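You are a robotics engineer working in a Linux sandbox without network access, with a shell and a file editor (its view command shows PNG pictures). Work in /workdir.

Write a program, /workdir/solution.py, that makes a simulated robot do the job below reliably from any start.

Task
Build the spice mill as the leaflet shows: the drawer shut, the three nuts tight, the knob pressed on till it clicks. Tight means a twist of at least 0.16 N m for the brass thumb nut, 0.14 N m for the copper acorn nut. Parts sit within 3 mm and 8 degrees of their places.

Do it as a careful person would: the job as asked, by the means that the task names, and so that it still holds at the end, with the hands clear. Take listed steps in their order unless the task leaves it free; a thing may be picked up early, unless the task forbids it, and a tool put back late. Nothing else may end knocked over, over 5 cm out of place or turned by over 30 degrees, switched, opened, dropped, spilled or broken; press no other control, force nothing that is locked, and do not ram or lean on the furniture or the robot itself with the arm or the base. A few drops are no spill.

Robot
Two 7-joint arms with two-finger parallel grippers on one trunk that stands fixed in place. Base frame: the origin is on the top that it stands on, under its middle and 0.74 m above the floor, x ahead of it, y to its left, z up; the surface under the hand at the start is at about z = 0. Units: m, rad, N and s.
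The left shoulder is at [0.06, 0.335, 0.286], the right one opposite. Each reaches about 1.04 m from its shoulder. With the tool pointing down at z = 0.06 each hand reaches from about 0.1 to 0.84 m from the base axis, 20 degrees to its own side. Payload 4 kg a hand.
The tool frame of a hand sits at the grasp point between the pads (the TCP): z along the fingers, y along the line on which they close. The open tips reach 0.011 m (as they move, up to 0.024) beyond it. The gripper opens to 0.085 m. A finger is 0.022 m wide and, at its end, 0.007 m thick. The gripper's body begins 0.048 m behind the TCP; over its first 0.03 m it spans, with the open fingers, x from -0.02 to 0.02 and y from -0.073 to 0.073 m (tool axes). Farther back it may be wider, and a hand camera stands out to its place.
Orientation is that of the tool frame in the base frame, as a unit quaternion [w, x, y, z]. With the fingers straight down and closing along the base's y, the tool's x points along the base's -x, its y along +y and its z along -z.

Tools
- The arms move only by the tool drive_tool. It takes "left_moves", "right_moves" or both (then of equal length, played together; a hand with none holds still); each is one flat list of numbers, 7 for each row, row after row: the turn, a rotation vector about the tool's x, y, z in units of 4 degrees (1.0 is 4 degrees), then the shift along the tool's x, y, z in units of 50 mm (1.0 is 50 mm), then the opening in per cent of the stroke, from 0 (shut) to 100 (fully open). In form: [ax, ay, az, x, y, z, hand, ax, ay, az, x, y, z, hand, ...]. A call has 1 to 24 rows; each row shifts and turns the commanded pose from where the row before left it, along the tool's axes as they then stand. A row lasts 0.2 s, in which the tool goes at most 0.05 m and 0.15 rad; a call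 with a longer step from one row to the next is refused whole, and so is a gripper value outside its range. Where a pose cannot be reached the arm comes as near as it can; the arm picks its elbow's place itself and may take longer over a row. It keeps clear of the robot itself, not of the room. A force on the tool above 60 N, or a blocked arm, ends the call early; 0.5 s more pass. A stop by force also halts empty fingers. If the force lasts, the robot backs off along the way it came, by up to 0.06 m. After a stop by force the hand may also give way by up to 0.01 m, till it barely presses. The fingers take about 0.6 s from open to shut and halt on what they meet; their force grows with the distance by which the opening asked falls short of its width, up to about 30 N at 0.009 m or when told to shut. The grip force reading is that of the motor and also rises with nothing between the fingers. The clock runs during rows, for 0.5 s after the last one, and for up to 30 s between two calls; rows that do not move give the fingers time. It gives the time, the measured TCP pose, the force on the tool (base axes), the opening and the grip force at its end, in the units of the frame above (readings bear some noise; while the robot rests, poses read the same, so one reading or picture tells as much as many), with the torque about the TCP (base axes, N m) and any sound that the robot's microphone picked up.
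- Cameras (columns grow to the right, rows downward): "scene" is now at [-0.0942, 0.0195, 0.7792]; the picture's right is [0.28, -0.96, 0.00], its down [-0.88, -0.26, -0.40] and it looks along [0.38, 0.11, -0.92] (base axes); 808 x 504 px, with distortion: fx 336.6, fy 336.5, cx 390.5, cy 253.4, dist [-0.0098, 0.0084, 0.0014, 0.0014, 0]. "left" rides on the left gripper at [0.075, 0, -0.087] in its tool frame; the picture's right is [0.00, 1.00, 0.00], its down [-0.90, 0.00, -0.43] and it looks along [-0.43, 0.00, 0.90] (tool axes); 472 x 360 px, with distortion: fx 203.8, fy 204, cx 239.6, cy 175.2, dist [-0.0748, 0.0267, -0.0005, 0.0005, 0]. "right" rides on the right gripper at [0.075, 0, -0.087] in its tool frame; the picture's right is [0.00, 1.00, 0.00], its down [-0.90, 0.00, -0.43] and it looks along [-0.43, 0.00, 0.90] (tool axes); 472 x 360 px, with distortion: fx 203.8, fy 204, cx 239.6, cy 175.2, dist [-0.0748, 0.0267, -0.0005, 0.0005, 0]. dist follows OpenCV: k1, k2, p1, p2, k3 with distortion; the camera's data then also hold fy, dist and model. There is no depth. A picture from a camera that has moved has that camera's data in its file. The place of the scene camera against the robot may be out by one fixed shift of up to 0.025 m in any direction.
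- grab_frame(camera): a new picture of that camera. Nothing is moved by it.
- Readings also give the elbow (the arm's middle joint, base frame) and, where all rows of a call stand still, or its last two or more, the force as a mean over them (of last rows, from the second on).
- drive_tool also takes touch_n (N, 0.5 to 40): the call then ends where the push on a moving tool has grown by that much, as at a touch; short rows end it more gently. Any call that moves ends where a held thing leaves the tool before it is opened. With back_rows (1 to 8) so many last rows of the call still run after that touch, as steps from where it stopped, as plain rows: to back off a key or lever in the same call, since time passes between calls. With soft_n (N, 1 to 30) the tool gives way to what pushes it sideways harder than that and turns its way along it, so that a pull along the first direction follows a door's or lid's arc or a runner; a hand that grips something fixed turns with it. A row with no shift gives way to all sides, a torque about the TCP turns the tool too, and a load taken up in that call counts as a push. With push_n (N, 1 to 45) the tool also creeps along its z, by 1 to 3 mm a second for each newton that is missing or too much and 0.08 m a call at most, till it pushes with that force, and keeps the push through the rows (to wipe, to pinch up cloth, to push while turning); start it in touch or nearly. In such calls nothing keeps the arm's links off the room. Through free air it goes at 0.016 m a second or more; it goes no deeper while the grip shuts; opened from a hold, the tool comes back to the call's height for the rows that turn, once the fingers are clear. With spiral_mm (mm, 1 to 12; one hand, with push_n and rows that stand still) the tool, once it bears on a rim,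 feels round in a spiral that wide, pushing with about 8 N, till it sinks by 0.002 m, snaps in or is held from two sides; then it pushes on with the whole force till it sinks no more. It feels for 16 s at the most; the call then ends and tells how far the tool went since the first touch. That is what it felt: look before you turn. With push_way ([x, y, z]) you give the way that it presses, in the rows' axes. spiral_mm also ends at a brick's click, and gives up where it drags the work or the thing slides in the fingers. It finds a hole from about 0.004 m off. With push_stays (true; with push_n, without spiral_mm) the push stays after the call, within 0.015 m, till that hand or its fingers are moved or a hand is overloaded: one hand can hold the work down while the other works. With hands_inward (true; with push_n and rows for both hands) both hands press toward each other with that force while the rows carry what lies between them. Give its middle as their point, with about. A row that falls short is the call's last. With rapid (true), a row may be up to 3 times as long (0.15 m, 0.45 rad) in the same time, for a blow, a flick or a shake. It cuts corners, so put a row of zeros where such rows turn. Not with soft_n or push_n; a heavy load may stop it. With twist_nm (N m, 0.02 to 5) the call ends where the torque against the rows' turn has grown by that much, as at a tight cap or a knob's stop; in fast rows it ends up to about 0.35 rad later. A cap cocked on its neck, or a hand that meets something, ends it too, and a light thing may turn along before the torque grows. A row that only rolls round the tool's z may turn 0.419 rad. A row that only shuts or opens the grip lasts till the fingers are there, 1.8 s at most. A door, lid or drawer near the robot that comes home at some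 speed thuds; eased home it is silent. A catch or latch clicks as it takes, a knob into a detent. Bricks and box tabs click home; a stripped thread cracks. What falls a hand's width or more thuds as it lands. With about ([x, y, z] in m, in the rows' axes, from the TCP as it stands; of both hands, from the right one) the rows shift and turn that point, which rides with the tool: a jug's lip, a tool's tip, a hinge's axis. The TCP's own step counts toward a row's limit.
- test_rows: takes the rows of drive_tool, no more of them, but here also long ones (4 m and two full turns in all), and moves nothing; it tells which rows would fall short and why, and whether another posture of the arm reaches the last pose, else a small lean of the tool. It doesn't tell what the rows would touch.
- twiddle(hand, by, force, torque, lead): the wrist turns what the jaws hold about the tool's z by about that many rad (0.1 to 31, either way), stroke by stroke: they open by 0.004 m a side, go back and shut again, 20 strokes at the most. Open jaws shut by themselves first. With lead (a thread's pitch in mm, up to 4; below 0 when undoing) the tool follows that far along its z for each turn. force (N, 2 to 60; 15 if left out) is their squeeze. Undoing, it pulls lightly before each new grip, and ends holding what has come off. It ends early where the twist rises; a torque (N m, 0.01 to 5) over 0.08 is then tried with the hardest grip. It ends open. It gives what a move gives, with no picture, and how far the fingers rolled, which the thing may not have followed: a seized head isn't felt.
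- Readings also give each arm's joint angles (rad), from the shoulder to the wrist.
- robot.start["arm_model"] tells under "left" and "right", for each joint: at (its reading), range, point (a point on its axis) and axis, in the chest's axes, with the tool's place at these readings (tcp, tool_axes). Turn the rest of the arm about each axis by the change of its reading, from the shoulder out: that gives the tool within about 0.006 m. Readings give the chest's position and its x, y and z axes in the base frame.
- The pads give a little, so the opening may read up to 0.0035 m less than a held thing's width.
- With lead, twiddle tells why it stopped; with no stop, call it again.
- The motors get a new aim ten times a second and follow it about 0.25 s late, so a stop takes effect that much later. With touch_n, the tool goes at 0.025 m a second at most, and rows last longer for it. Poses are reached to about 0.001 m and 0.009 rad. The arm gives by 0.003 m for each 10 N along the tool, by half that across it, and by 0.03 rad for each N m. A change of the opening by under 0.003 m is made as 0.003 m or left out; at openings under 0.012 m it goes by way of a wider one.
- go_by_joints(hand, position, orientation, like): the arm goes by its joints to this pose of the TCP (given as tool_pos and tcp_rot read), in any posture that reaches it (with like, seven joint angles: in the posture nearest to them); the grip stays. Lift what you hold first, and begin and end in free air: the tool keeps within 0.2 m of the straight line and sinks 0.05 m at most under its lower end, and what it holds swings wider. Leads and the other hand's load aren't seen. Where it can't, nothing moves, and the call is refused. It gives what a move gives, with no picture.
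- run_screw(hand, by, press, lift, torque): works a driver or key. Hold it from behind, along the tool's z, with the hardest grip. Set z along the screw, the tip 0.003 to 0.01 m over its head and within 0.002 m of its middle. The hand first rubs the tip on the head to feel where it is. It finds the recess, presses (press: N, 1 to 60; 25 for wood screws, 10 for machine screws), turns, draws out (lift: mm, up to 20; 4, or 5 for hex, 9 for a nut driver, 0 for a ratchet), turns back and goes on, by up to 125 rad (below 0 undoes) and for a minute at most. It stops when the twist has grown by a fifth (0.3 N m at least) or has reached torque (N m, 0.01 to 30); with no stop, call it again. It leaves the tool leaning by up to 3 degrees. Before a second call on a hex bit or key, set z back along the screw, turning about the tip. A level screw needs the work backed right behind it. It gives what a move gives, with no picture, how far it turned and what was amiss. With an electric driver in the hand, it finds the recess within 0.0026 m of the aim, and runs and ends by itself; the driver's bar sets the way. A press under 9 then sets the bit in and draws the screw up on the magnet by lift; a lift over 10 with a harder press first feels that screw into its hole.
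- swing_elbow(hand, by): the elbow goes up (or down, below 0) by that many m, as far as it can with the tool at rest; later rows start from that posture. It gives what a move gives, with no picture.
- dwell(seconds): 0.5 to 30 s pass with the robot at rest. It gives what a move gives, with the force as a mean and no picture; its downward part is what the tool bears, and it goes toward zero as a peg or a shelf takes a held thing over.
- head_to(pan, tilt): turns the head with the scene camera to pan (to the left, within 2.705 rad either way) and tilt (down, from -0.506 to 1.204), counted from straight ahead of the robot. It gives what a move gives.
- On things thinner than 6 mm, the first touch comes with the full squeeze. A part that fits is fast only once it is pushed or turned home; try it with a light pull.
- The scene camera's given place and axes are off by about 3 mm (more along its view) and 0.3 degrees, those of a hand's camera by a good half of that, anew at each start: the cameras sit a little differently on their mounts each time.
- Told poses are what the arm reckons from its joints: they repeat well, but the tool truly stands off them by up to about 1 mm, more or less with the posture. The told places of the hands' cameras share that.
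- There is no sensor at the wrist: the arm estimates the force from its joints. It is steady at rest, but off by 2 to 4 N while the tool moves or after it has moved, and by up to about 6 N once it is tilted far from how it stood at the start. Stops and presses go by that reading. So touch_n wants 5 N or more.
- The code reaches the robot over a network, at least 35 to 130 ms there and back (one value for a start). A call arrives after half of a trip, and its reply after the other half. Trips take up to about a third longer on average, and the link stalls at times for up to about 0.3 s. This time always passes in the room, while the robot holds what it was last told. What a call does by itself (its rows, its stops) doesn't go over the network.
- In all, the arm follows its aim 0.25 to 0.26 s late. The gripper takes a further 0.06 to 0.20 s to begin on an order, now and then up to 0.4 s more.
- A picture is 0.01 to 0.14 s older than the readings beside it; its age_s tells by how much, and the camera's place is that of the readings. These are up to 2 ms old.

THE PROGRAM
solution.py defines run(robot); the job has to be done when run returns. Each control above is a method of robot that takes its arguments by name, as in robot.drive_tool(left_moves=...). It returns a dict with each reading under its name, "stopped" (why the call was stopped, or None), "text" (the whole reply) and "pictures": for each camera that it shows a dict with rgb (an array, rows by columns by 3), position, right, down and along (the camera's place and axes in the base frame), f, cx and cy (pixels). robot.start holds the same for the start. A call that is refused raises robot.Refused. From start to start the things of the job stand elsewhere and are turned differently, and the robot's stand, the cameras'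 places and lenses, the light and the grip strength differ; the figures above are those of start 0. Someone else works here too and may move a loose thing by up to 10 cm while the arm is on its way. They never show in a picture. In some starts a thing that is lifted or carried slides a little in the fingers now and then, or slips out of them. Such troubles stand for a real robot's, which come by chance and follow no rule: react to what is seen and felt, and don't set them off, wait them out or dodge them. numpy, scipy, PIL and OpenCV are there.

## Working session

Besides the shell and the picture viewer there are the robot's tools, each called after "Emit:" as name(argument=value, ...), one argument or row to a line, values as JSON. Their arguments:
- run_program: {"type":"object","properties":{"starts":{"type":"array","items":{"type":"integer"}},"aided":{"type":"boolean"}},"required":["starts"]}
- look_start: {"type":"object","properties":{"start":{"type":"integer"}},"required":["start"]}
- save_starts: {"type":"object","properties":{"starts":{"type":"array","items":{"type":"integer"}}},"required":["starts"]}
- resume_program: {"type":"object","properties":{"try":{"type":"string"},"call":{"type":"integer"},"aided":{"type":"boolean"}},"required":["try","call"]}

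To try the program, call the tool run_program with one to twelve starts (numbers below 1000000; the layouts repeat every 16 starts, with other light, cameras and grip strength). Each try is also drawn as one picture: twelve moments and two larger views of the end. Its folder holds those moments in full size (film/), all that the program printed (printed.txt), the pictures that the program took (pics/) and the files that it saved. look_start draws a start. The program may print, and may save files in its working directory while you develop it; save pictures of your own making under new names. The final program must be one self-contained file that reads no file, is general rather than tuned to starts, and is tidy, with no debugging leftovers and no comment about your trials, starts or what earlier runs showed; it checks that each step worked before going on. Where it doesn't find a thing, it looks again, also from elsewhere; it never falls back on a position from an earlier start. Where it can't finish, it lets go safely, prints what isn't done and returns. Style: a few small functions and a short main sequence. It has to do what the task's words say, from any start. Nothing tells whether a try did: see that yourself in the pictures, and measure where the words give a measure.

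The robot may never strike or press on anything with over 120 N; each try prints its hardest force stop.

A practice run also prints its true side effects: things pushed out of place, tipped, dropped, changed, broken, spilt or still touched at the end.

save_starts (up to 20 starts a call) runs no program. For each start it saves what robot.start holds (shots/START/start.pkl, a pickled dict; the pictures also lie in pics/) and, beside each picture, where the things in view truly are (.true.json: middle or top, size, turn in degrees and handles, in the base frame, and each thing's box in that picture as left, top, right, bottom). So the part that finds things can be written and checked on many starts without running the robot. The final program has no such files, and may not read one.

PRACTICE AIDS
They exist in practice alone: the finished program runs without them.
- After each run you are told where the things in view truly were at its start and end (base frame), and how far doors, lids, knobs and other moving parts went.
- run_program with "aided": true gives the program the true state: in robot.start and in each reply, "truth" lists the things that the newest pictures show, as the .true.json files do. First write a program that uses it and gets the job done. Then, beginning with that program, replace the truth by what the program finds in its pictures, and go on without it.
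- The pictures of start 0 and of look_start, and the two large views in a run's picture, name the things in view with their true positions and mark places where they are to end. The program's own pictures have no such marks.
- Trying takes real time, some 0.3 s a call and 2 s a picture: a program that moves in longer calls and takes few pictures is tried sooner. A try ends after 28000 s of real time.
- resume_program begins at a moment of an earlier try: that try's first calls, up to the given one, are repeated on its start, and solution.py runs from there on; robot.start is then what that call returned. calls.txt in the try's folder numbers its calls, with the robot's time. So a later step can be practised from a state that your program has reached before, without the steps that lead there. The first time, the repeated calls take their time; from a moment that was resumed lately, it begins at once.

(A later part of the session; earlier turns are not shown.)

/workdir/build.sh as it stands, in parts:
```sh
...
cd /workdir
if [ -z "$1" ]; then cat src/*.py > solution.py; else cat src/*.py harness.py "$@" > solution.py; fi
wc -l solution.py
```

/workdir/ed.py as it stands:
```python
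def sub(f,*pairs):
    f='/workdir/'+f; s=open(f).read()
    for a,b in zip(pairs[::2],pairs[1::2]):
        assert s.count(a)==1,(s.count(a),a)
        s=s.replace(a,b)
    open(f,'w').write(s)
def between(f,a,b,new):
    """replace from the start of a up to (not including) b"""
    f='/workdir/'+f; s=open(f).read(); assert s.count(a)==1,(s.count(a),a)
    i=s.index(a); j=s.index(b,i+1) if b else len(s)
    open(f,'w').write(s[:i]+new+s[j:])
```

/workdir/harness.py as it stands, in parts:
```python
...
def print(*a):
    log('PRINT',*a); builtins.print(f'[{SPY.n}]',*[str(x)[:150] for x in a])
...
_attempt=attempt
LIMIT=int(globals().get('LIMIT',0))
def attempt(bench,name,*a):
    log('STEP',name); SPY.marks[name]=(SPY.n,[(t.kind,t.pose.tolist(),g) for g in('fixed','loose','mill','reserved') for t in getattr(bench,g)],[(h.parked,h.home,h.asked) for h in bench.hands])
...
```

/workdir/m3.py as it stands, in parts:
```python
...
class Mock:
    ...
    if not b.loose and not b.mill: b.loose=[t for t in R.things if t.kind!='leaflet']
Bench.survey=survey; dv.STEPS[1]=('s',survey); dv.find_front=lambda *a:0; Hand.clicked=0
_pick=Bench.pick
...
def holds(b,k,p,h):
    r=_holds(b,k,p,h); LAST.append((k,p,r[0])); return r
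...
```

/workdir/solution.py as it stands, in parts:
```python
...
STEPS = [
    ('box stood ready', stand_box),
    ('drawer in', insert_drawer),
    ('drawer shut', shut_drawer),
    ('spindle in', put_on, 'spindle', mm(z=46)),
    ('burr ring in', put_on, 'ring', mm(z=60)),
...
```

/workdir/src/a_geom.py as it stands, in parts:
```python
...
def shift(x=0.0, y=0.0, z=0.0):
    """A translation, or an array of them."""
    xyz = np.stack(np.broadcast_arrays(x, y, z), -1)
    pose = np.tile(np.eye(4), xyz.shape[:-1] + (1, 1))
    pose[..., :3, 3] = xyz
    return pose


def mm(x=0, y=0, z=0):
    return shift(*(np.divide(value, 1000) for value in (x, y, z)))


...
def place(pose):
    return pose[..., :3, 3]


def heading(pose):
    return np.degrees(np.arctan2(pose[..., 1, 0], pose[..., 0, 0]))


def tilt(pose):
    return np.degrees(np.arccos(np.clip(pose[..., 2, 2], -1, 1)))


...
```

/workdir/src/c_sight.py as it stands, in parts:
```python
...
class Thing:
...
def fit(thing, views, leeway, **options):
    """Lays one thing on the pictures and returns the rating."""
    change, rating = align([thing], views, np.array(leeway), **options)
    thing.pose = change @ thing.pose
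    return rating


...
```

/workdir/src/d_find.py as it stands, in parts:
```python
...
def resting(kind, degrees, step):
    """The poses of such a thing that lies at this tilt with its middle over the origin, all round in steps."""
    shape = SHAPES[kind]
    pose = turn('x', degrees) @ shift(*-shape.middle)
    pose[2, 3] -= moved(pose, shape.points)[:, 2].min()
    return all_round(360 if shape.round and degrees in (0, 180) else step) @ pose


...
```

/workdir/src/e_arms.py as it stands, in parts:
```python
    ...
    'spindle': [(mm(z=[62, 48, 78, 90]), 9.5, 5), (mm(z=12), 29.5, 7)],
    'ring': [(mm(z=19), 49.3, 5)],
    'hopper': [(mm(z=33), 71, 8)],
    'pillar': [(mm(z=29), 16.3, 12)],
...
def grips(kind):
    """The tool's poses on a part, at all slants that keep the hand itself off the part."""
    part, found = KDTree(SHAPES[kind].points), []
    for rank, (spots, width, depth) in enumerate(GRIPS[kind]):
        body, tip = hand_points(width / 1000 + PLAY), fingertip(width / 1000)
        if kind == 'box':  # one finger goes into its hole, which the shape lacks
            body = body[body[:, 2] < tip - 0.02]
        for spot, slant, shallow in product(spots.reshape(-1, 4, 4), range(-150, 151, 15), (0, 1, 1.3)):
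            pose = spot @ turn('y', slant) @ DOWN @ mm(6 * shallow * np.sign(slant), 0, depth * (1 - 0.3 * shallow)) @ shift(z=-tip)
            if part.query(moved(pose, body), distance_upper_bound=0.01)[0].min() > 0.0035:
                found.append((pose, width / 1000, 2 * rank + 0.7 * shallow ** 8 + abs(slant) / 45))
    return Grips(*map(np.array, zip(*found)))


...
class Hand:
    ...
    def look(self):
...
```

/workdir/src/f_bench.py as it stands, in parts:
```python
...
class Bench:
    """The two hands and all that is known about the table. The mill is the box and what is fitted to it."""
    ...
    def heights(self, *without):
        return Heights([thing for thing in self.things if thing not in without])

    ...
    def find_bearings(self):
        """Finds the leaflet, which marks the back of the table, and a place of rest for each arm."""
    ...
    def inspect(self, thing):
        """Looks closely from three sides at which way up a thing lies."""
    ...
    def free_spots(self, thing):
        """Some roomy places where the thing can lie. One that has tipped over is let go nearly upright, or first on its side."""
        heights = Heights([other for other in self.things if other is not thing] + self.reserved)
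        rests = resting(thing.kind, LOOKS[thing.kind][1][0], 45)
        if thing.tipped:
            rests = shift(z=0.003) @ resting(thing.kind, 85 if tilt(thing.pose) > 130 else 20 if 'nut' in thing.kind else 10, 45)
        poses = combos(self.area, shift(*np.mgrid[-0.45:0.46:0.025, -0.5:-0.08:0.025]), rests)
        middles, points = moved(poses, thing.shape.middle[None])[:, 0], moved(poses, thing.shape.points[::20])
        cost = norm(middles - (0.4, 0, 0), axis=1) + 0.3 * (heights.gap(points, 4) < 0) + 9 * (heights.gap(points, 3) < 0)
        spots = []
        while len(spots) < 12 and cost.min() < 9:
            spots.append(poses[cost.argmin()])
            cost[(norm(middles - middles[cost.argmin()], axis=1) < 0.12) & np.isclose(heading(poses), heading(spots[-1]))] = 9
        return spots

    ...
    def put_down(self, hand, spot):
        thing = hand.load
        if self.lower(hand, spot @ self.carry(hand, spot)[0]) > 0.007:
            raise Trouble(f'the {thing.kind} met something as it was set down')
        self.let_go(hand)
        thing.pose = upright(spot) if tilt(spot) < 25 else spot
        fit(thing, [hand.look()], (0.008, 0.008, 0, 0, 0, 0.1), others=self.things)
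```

```bash
cd /workdir && sed '/^rng=/,$d' m3.py > m4.py && cat >> m4.py <<'E'
R=Mock(5); b=Bench(R); b.find_bearings(); b.mill=[Thing('box',shift(.42,0))]
for kind,deg,xy in(('knob',180,(.42,.19)),('thumb nut',180,(.42,.19)),('ring',180,(.42,.19)),('hopper',180,(.42,.19)),('acorn nut',106,(.44,.18)),('thumb nut',90,(.52,.2))):
    t=Thing(kind,shift(*xy)@resting(kind,deg,360)[0]); b.loose=[t]; H=b.heights(t)
    G=grips(kind).poses; sl=np.round(np.degrees(np.arctan2(-G[:,0,2],-G[:,2,2]))).astype(int)
    f=lambda c:[sorted(set(sl[np.isfinite(x)].tolist())) for x in c]
    print(kind,f(b.holds(kind,t.pose,H)[0]))
    for s in b.free_spots(t)[:8:2]: print('   ',place(s).round(2),round(float(heading(s))),round(float(tilt(s))),f(b.holds(kind,s,H)[0]))
E
python m4.py
```

```text
knob [[], []]
    [ 0.29 -0.03  0.02] -100 85 [[-90, -75, -60, 60, 75, 90, 105, 120], [-90, -75, -60, 60, 75, 90]]
    [ 0.27 -0.01  0.02] 35 85 [[-105, -90, -75, 60, 75, 90, 105], [-135, -120, -105, -90, -75, -60, 60, 75, 90, 105, 120, 135, 150]]
    [ 0.26 -0.03  0.02] 125 85 [[-120, -105, -90, -75, 75, 90, 105, 120], [-105, -90, -75, 75, 90, 105]]
    [ 0.28 -0.04  0.02] -145 85 [[-120, -105, -90, -75, 75, 90], [-120, -105, -90, -75, -60, -45, 45, 60, 75, 90, 105, 150]]
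thumb nut [[], []]
    [0.29 0.02 0.01] -100 85 [[-90, -75, -60, 60, 75, 90, 105], [-90, -75, -60, 60, 75, 90, 105]]
    [0.29 0.   0.01] -55 85 [[-120, -105, -90, -75, -60, 60, 75, 90, 105, 120], [-120, -105, -90, -75, -60, 60, 75, 90, 105, 120]]
    [0.27 0.01 0.01] 35 85 [[-105, -90, -75, 60, 75, 90, 105], [-135, -120, -105, -90, -75, 60, 75, 90, 105, 120, 135, 150]]
    [ 0.28 -0.01  0.01] 170 85 [[-135, -120, -105, -90, -75, -60, 45, 60, 75, 90, 105, 120, 135], [-120, -105, -90, 45, 60, 75, 90, 105, 120]]
ring [[], []]
    [ 0.29 -0.03  0.03] -100 85 [[-105, -90, -75, -60, 60, 75, 90, 105, 120], [-105, -90, -75, -60, 60, 75, 90, 105, 120]]
    [0.38 0.15 0.03] -10 85 [[-135, -120, -105, -90, -75, -60, 60, 75, 90, 105, 120, 135, 150], [-120, -105, -90, -75, -60, 75, 90, 105]]
    [ 0.28 -0.04  0.03] -55 85 [[-105, -90, -75, -60, 60, 75, 90, 105, 120], [-105, -90, -75, 75, 90, 105, 120]]
    [0.26 0.04 0.03] -10 85 [[-135, -120, -105, -90, -75, -60, -45, -30, 45, 60, 75, 90, 105, 120, 150], [-135, -120, -105, -90, -75, -60, -45, 45, 60, 75, 90, 105, 120]]
hopper [[], []]
    [0.28 0.03 0.04] -100 85 [[-105, -90, -75, 60, 75, 90, 105, 120], [-105, -90, -75, -60, 60, 75, 90, 105, 120, 135]]
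    [0.26 0.05 0.04] -10 85 [[-135, -120, -105, -90, -75, -60, -45, -30, 30, 45, 60, 75, 90, 105, 120, 150], [-135, -120, -105, -90, -75, -60, -45, 45, 60, 75, 90, 105, 120, 135]]
    [0.27 0.01 0.04] -145 85 [[-135, -120, -105, -90, -75, 75, 90, 105, 120, 135], [-135, -120, -105, -90, -75, -60, -45, 45, 60, 75, 90, 105, 120]]
    [ 0.38 -0.16  0.04] 170 85 [[-135, -120, -105, -90, -75, -60, 75, 90, 105, 120], [-135, -120, -105, -90, -75, -60, 75, 90, 105, 120, 135, 150]]
acorn nut [[-150, -135, -120, -105, -90, -75, 90, 105, 120, 135, 150], [-120, -105, -90, -75, 90, 105, 120]]
    [ 0.28 -0.    0.01] -100 20 [[-45, -30, -15, 0, 15, 30, 60], [-45, -30, -15, 0, 15, 30, 45]]
    [0.28 0.   0.01] -10 20 [[-60, -45, -30, -15, 0, 15, 30, 45], [-60, -45, -30, -15, 0, 15]]
    [0.28 0.   0.01] 80 20 [[-60, -45, -30, -15, 15, 30, 45, 60], [-60, -45, -30, -15, 15, 30, 45, 60, 75]]
    [ 0.28 -0.    0.01] 170 20 [[-60, -45, -30, -15, 0, 15, 30], [-60, -45, -30, -15, 0, 15, 30, 45]]
thumb nut [[-135, -120, -105, -90, -75, -60, 60, 75, 90, 105, 120, 135, 150], [-105, -90, -75, -60, 60, 75, 90, 105]]
    [ 0.28 -0.    0.01] -100 20 [[-45, -30, -15, 0, 15, 30, 60], [-45, -30, -15, 0, 15, 30, 45]]
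    [0.28 0.   0.01] -10 20 [[-60, -45, -30, -15, 0, 15, 30, 45], [-60, -45, -30, -15, 0, 15]]
    [0.28 0.   0.01] 80 20 [[-60, -45, -30, -15, 15, 30, 45, 60], [-60, -45, -30, -15, 15, 30, 45, 60, 75]]
    [ 0.28 -0.    0.01] 170 20 [[-60, -45, -30, -15, 0, 15, 30], [-60, -45, -30, -15, 0, 15, 30, 45]]
```

```bash
cd /workdir && python - <<'E'
from ed import *
sub('src/e_arms.py',"range(-150, 151, 15), (0, 1, 1.3)):","range(-150, 151, 15), (0, 1, -1)):",
"mm(6 * shallow * np.sign(slant), 0, depth * (1 - 0.3 * shallow))","mm(6 * shallow * np.sign(slant), 0, depth * (1 - 0.3 * abs(shallow)))",
"2 * rank + 0.7 * shallow ** 8 + abs(slant) / 45","2 * rank + (0, 0.7, 2)[shallow] + abs(slant) / 45",
"[(mm(z=19), 49.3, 5)]","[(mm(z=19), 49.3, 5), (mm(z=13), 49.3, 4)]",
"[(mm(z=33), 71, 8)]","[(mm(z=33), 71, 8), (mm(z=3), 54.5, 5)]")
sub('src/f_bench.py',"while len(spots) < 12 and","while len(spots) < (32 if thing.tipped else 12) and")
E
(python m3.py 0 > o1.txt 2>&1 & python m3.py 1 > o2.txt 2>&1; wait); cat o1.txt o2.txt | cut -c1-330 | grep -e '!!' -e 180
```

```text
thumb nut 180: thum:r45/45° ->85 thum:l13/18° ->20 thum:l0  | thum:r46/45° ->85 thum:r11/25° ->20 thum:l0  | thum:r45/45° ->85 thum:l11/25° ->20 thum:l0  | 
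thumb nut 90: !! the thumb nut cannot be gripped where it lies [0.52 0.26] | thum:r16 ->20 thum:l0  | thum:r10/45° ->20 thum:l0  | 
knob 180: knob:r45/60° ->85 knob:l10/40° ->10 knob:l0  | knob:r46/45° ->85 knob:r11/25° ->10 knob:l0  | knob:l45/45° ->85 knob:l11/25° ->10 knob:r0  | 
ring 180: ring:l23/45° ->85 ring:r8/56°  | ring:r23/45° ->85 ring:r7/56°  | ring:r23/45° ->85 ring:r7/56°  | 
hopper 180: hopp:r20/60° ->85 hopp:l5/55°  | hopp:l20/45° ->85 hopp:r5/55°  | hopp:r20/45° ->85 hopp:l5/55°  | 
thumb nut 180: thum:r46/45° ->85 thum:r11/25° ->20 thum:l0  | thum:r45/45° ->85 thum:r11/29° ->20 thum:r0  | thum:r45/45° ->85 thum:r10/29° ->20 thum:l0  | 
acorn nut 106: acor:r12/46° ->20 acor:l0  | acor:l14/16° ->20 acor:r0  | !! the acorn nut cannot be gripped where it lies [0.44 0.18] | 
knob 180: knob:r46/45° ->85 knob:r10/25° ->10 knob:l0  | knob:r45/45° ->85 knob:r11/25° ->10 knob:l0  | knob:l45/60° ->85 knob:r11/25° ->10 knob:r0  | 
ring 180: ring:r22/45° ->85 ring:l7/56°  | ring:l23/45° ->85 ring:l7/56°  | ring:r23/45° ->85 ring:r7/56°  | 
hopper 180: hopp:r20/45° ->85 hopp:l5/55°  | hopp:r20/45° ->85 hopp:l5/55°  | hopp:r20/45° ->85 hopp:l5/55°  | 
```

```bash
cd /workdir && python - <<'E'
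from ed import *
sub('src/f_bench.py',"""            rests = shift(z=0.003) @ resting(thing.kind, 85 if tilt(thing.pose) > 130 else 20 if 'nut' in thing.kind else 10, 45)
""","""            rests = shift(z=0.003) @ np.concatenate([resting(thing.kind, lean, 45) for lean in (20 if 'nut' in thing.kind else 10, 85)])
""","(32 if thing.tipped else 12)","(48 if thing.tipped else 12)",
"np.isclose(heading(poses), heading(spots[-1]))] = 9","np.isclose(poses, spots[-1])[:, :3, :3].all((1, 2))] = 9",
"""        fit(thing, [hand.look()], (0.008, 0.008, 0, 0, 0, 0.1), others=self.things)
""","""        fit(thing, [hand.look()], (0.008, 0.008, 0, 0, 0, 0.1), others=self.things)
        if tilt(spot) > 5 and thing.kind != 'spindle':
            self.inspect(thing)
""")
sub('mock.py',"Bench.survey=survey;","Bench.inspect=lambda *a:0; Bench.survey=survey;")
sub('m3.py',"Bench.survey=survey;","Bench.inspect=lambda *a:0; Bench.survey=survey;")
sub('harness.py',"LIMIT=int(globals().get('LIMIT',0))\n","STEPS[1]=(STEPS[1][0],Bench.survey)\n")
E
(python m3.py 0 > o1.txt 2>&1 & python m3.py 1 > o2.txt 2>&1; wait); cat o1.txt o2.txt | cut -c1-330 | grep -e '!!' -e '106' -e 'nut 90'; sh mk.sh | cut -c1-230; ./build.sh /dev/null
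```

```text
thumb nut 90: thum:l37 ->85 thum:r10/40° ->20 thum:r0  | thum:r16 ->20 thum:l0  | thum:r10/45° ->20 thum:r0  | 
acorn nut 106: acor:r13/31° ->20 acor:r0  | acor:l12/46° ->20 acor:r0  | acor:l12/46° ->20 acor:l0  | 
acorn nut 90: acor:l17/15° ->20 acor:l0  | acor:r10/30° ->20 acor:l0  | acor:r10/30° ->20 acor:l0  | 
thumb nut 90: thum:l11/30° ->20 thum:l0  | thum:l11/45° ->20 thum:l0  | thum:r11/30° ->20 thum:r0  | 
acorn nut 106: acor:r12/46° ->20 acor:r0  | acor:l16/16° ->20 acor:r0  | acor:r38/16° ->85 acor:l10/40° ->20 acor:l0  | 
acorn nut 90: acor:l10/45° ->20 acor:l0  | acor:l10/45° ->20 acor:l0  | acor:r10/30° ->20 acor:r0  | 
knob 180: knob:r46/45° ->85 knob:r10/25° ->10 knob:l0  | !! the knob cannot be gripped where it lies [ 0.36 -0.23] | knob:l45/60° ->85 knob:r11/25° ->10 knob:r0  | 
0 15: box:l0 draw:r7/15° draw:r1 spin:l14/16° ring:l7/30° hopp:l4/15° pill:r3/15° pill:l3 brid:r3/15° thum:r8/15° thum:l2 thum:r2 cran:l1 acor:r8 acor:l3 knob:r0 sim 1981 cpu 18
1 15: hopp:l0 box:l0 draw:r1 spin:l6/25° ring:l7/30° hopp:l3 pill:r3 pill:l3 brid:r3/15° thum:r2 thum:l2 cran:r8 cran:r0 acor:r12/30° acor:r3 knob:l0 sim 1852 cpu 17
2 15: box:r0 draw:l2 spin:l18/16° spin:r7/22° ring:r7/30° hopp:l4/15° pill:r3 pill:r3/15° brid:r3/15° thum:r2 thum:l2 cran:l1 acor:r3 knob:l0 sim 1791 cpu 16
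3 15: spin:l4/16° ring:r0 brid:r0 box:r0 draw:r1 spin:r8/37° ring:l7/30° hopp:r3 pill:l3 pill:l3 brid:r3 thum:l2 thum:l2 cran:r1 acor:r3 knob:l7/15° knob:l0 sim 1918 cpu 17
4 15: spin:l5/36° acor:l0 box:l0 draw:r1 spin:l9/7° ring:r7/30° hopp:l3 pill:r4/15° pill:r4/15° brid:r3/15° thum:l2 thum:r2 cran:r1 acor:l10/15° acor:r3 knob:l0 sim 1904 cpu 17
5 15: box:r0 draw:l2 spin:r18/16° spin:l8/37° ring:l7/30° hopp:r3 pill:r3 pill:r3 brid:l3/15° thum:l2 thum:r2 cran:l1 acor:l8 acor:r3 knob:r0 sim 1802 cpu 16
6 15: spin:l2/2° brid:r0 box:l0 draw:l1 spin:l9/22° ring:r7/30° hopp:l3 pill:r3/15° pill:l3 brid:r3 thum:r3 thum:r2 cran:l1 acor:r3 knob:l0 sim 1882 cpu 16
7 15: spin:l3/7° brid:r0 cran:r0 box:r0 draw:l1 spin:l7/22° ring:l7/30° hopp:l4 pill:l3 pill:l3 brid:r3 thum:l3 thum:r2 cran:r1 acor:r3 knob:l0 sim 1822 cpu 17
8 15: box:r0 draw:l7/15° draw:l1 spin:l8/37° ring:l7/30° hopp:l3 pill:l5/15° pill:r4/15° brid:r3/15° thum:l2 thum:r3 cran:r1 acor:l3 knob:r7/15° knob:r0 sim 1831 cpu 16
9 15: thum:r0 box:r0 draw:l1 spin:r11/23° ring:r7/30° hopp:r3 pill:r3 pill:r3 brid:r3/15° thum:r3 thum:r2 cran:r1 acor:l8 acor:r3 knob:r0 sim 1721 cpu 14
10 15: hopp:r0 draw:l2 spin:l7/52° ring:l7/30° hopp:r3 pill:l3 pill:r3 brid:r3/15° thum:l2 thum:r8/15° thum:r2 cran:r1 acor:r3 knob:l0 sim 1810 cpu 13
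11 15: draw:r1 spin:r7/35° ring:r5/30° hopp:r2/15° pill:r3 pill:r3 brid:l3/15° thum:l13/45° thum:r2 thum:r8/15° thum:l2 cran:r1 acor:l3 knob:r1 sim 1751 cpu 16
12 15: spin:l3/6° thum:r0 box:l0 draw:r8/15° draw:r1 spin:r7/37° ring:l7/30° hopp:l3 pill:l4/15° pill:l4/15° brid:l3/15° thum:r2 thum:r3 cran:r0 acor:l8 acor:r3 knob:l0 sim 1931 cpu 19
13 15: pill:l0 box:r0 draw:r3 spin:l7/30° ring:l7/30° hopp:l3 pill:l3 pill:r3 brid:l3/15° thum:r2 thum:l2 cran:r2 acor:l8 acor:r3 knob:l0 sim 1860 cpu 16
14 15: spin:r5/30° box:r0 draw:l2 spin:r7/52° ring:l7/30° hopp:r3 pill:r3 pill:l3 brid:l4/15° thum:r2 thum:l2 cran:r1 acor:r9/15° acor:r3 knob:r7/15° knob:r0 sim 1878 cpu 20
15 15: cran:l0 box:r0 draw:l2 spin:r10/54° ring:l7/30° hopp:l5/15° pill:r4/15° pill:l3 brid:r3/15° thum:r2 thum:l2 cran:l1 acor:l3 knob:l7/15° knob:r0 sim 1847 cpu 16
1423 solution.py
```

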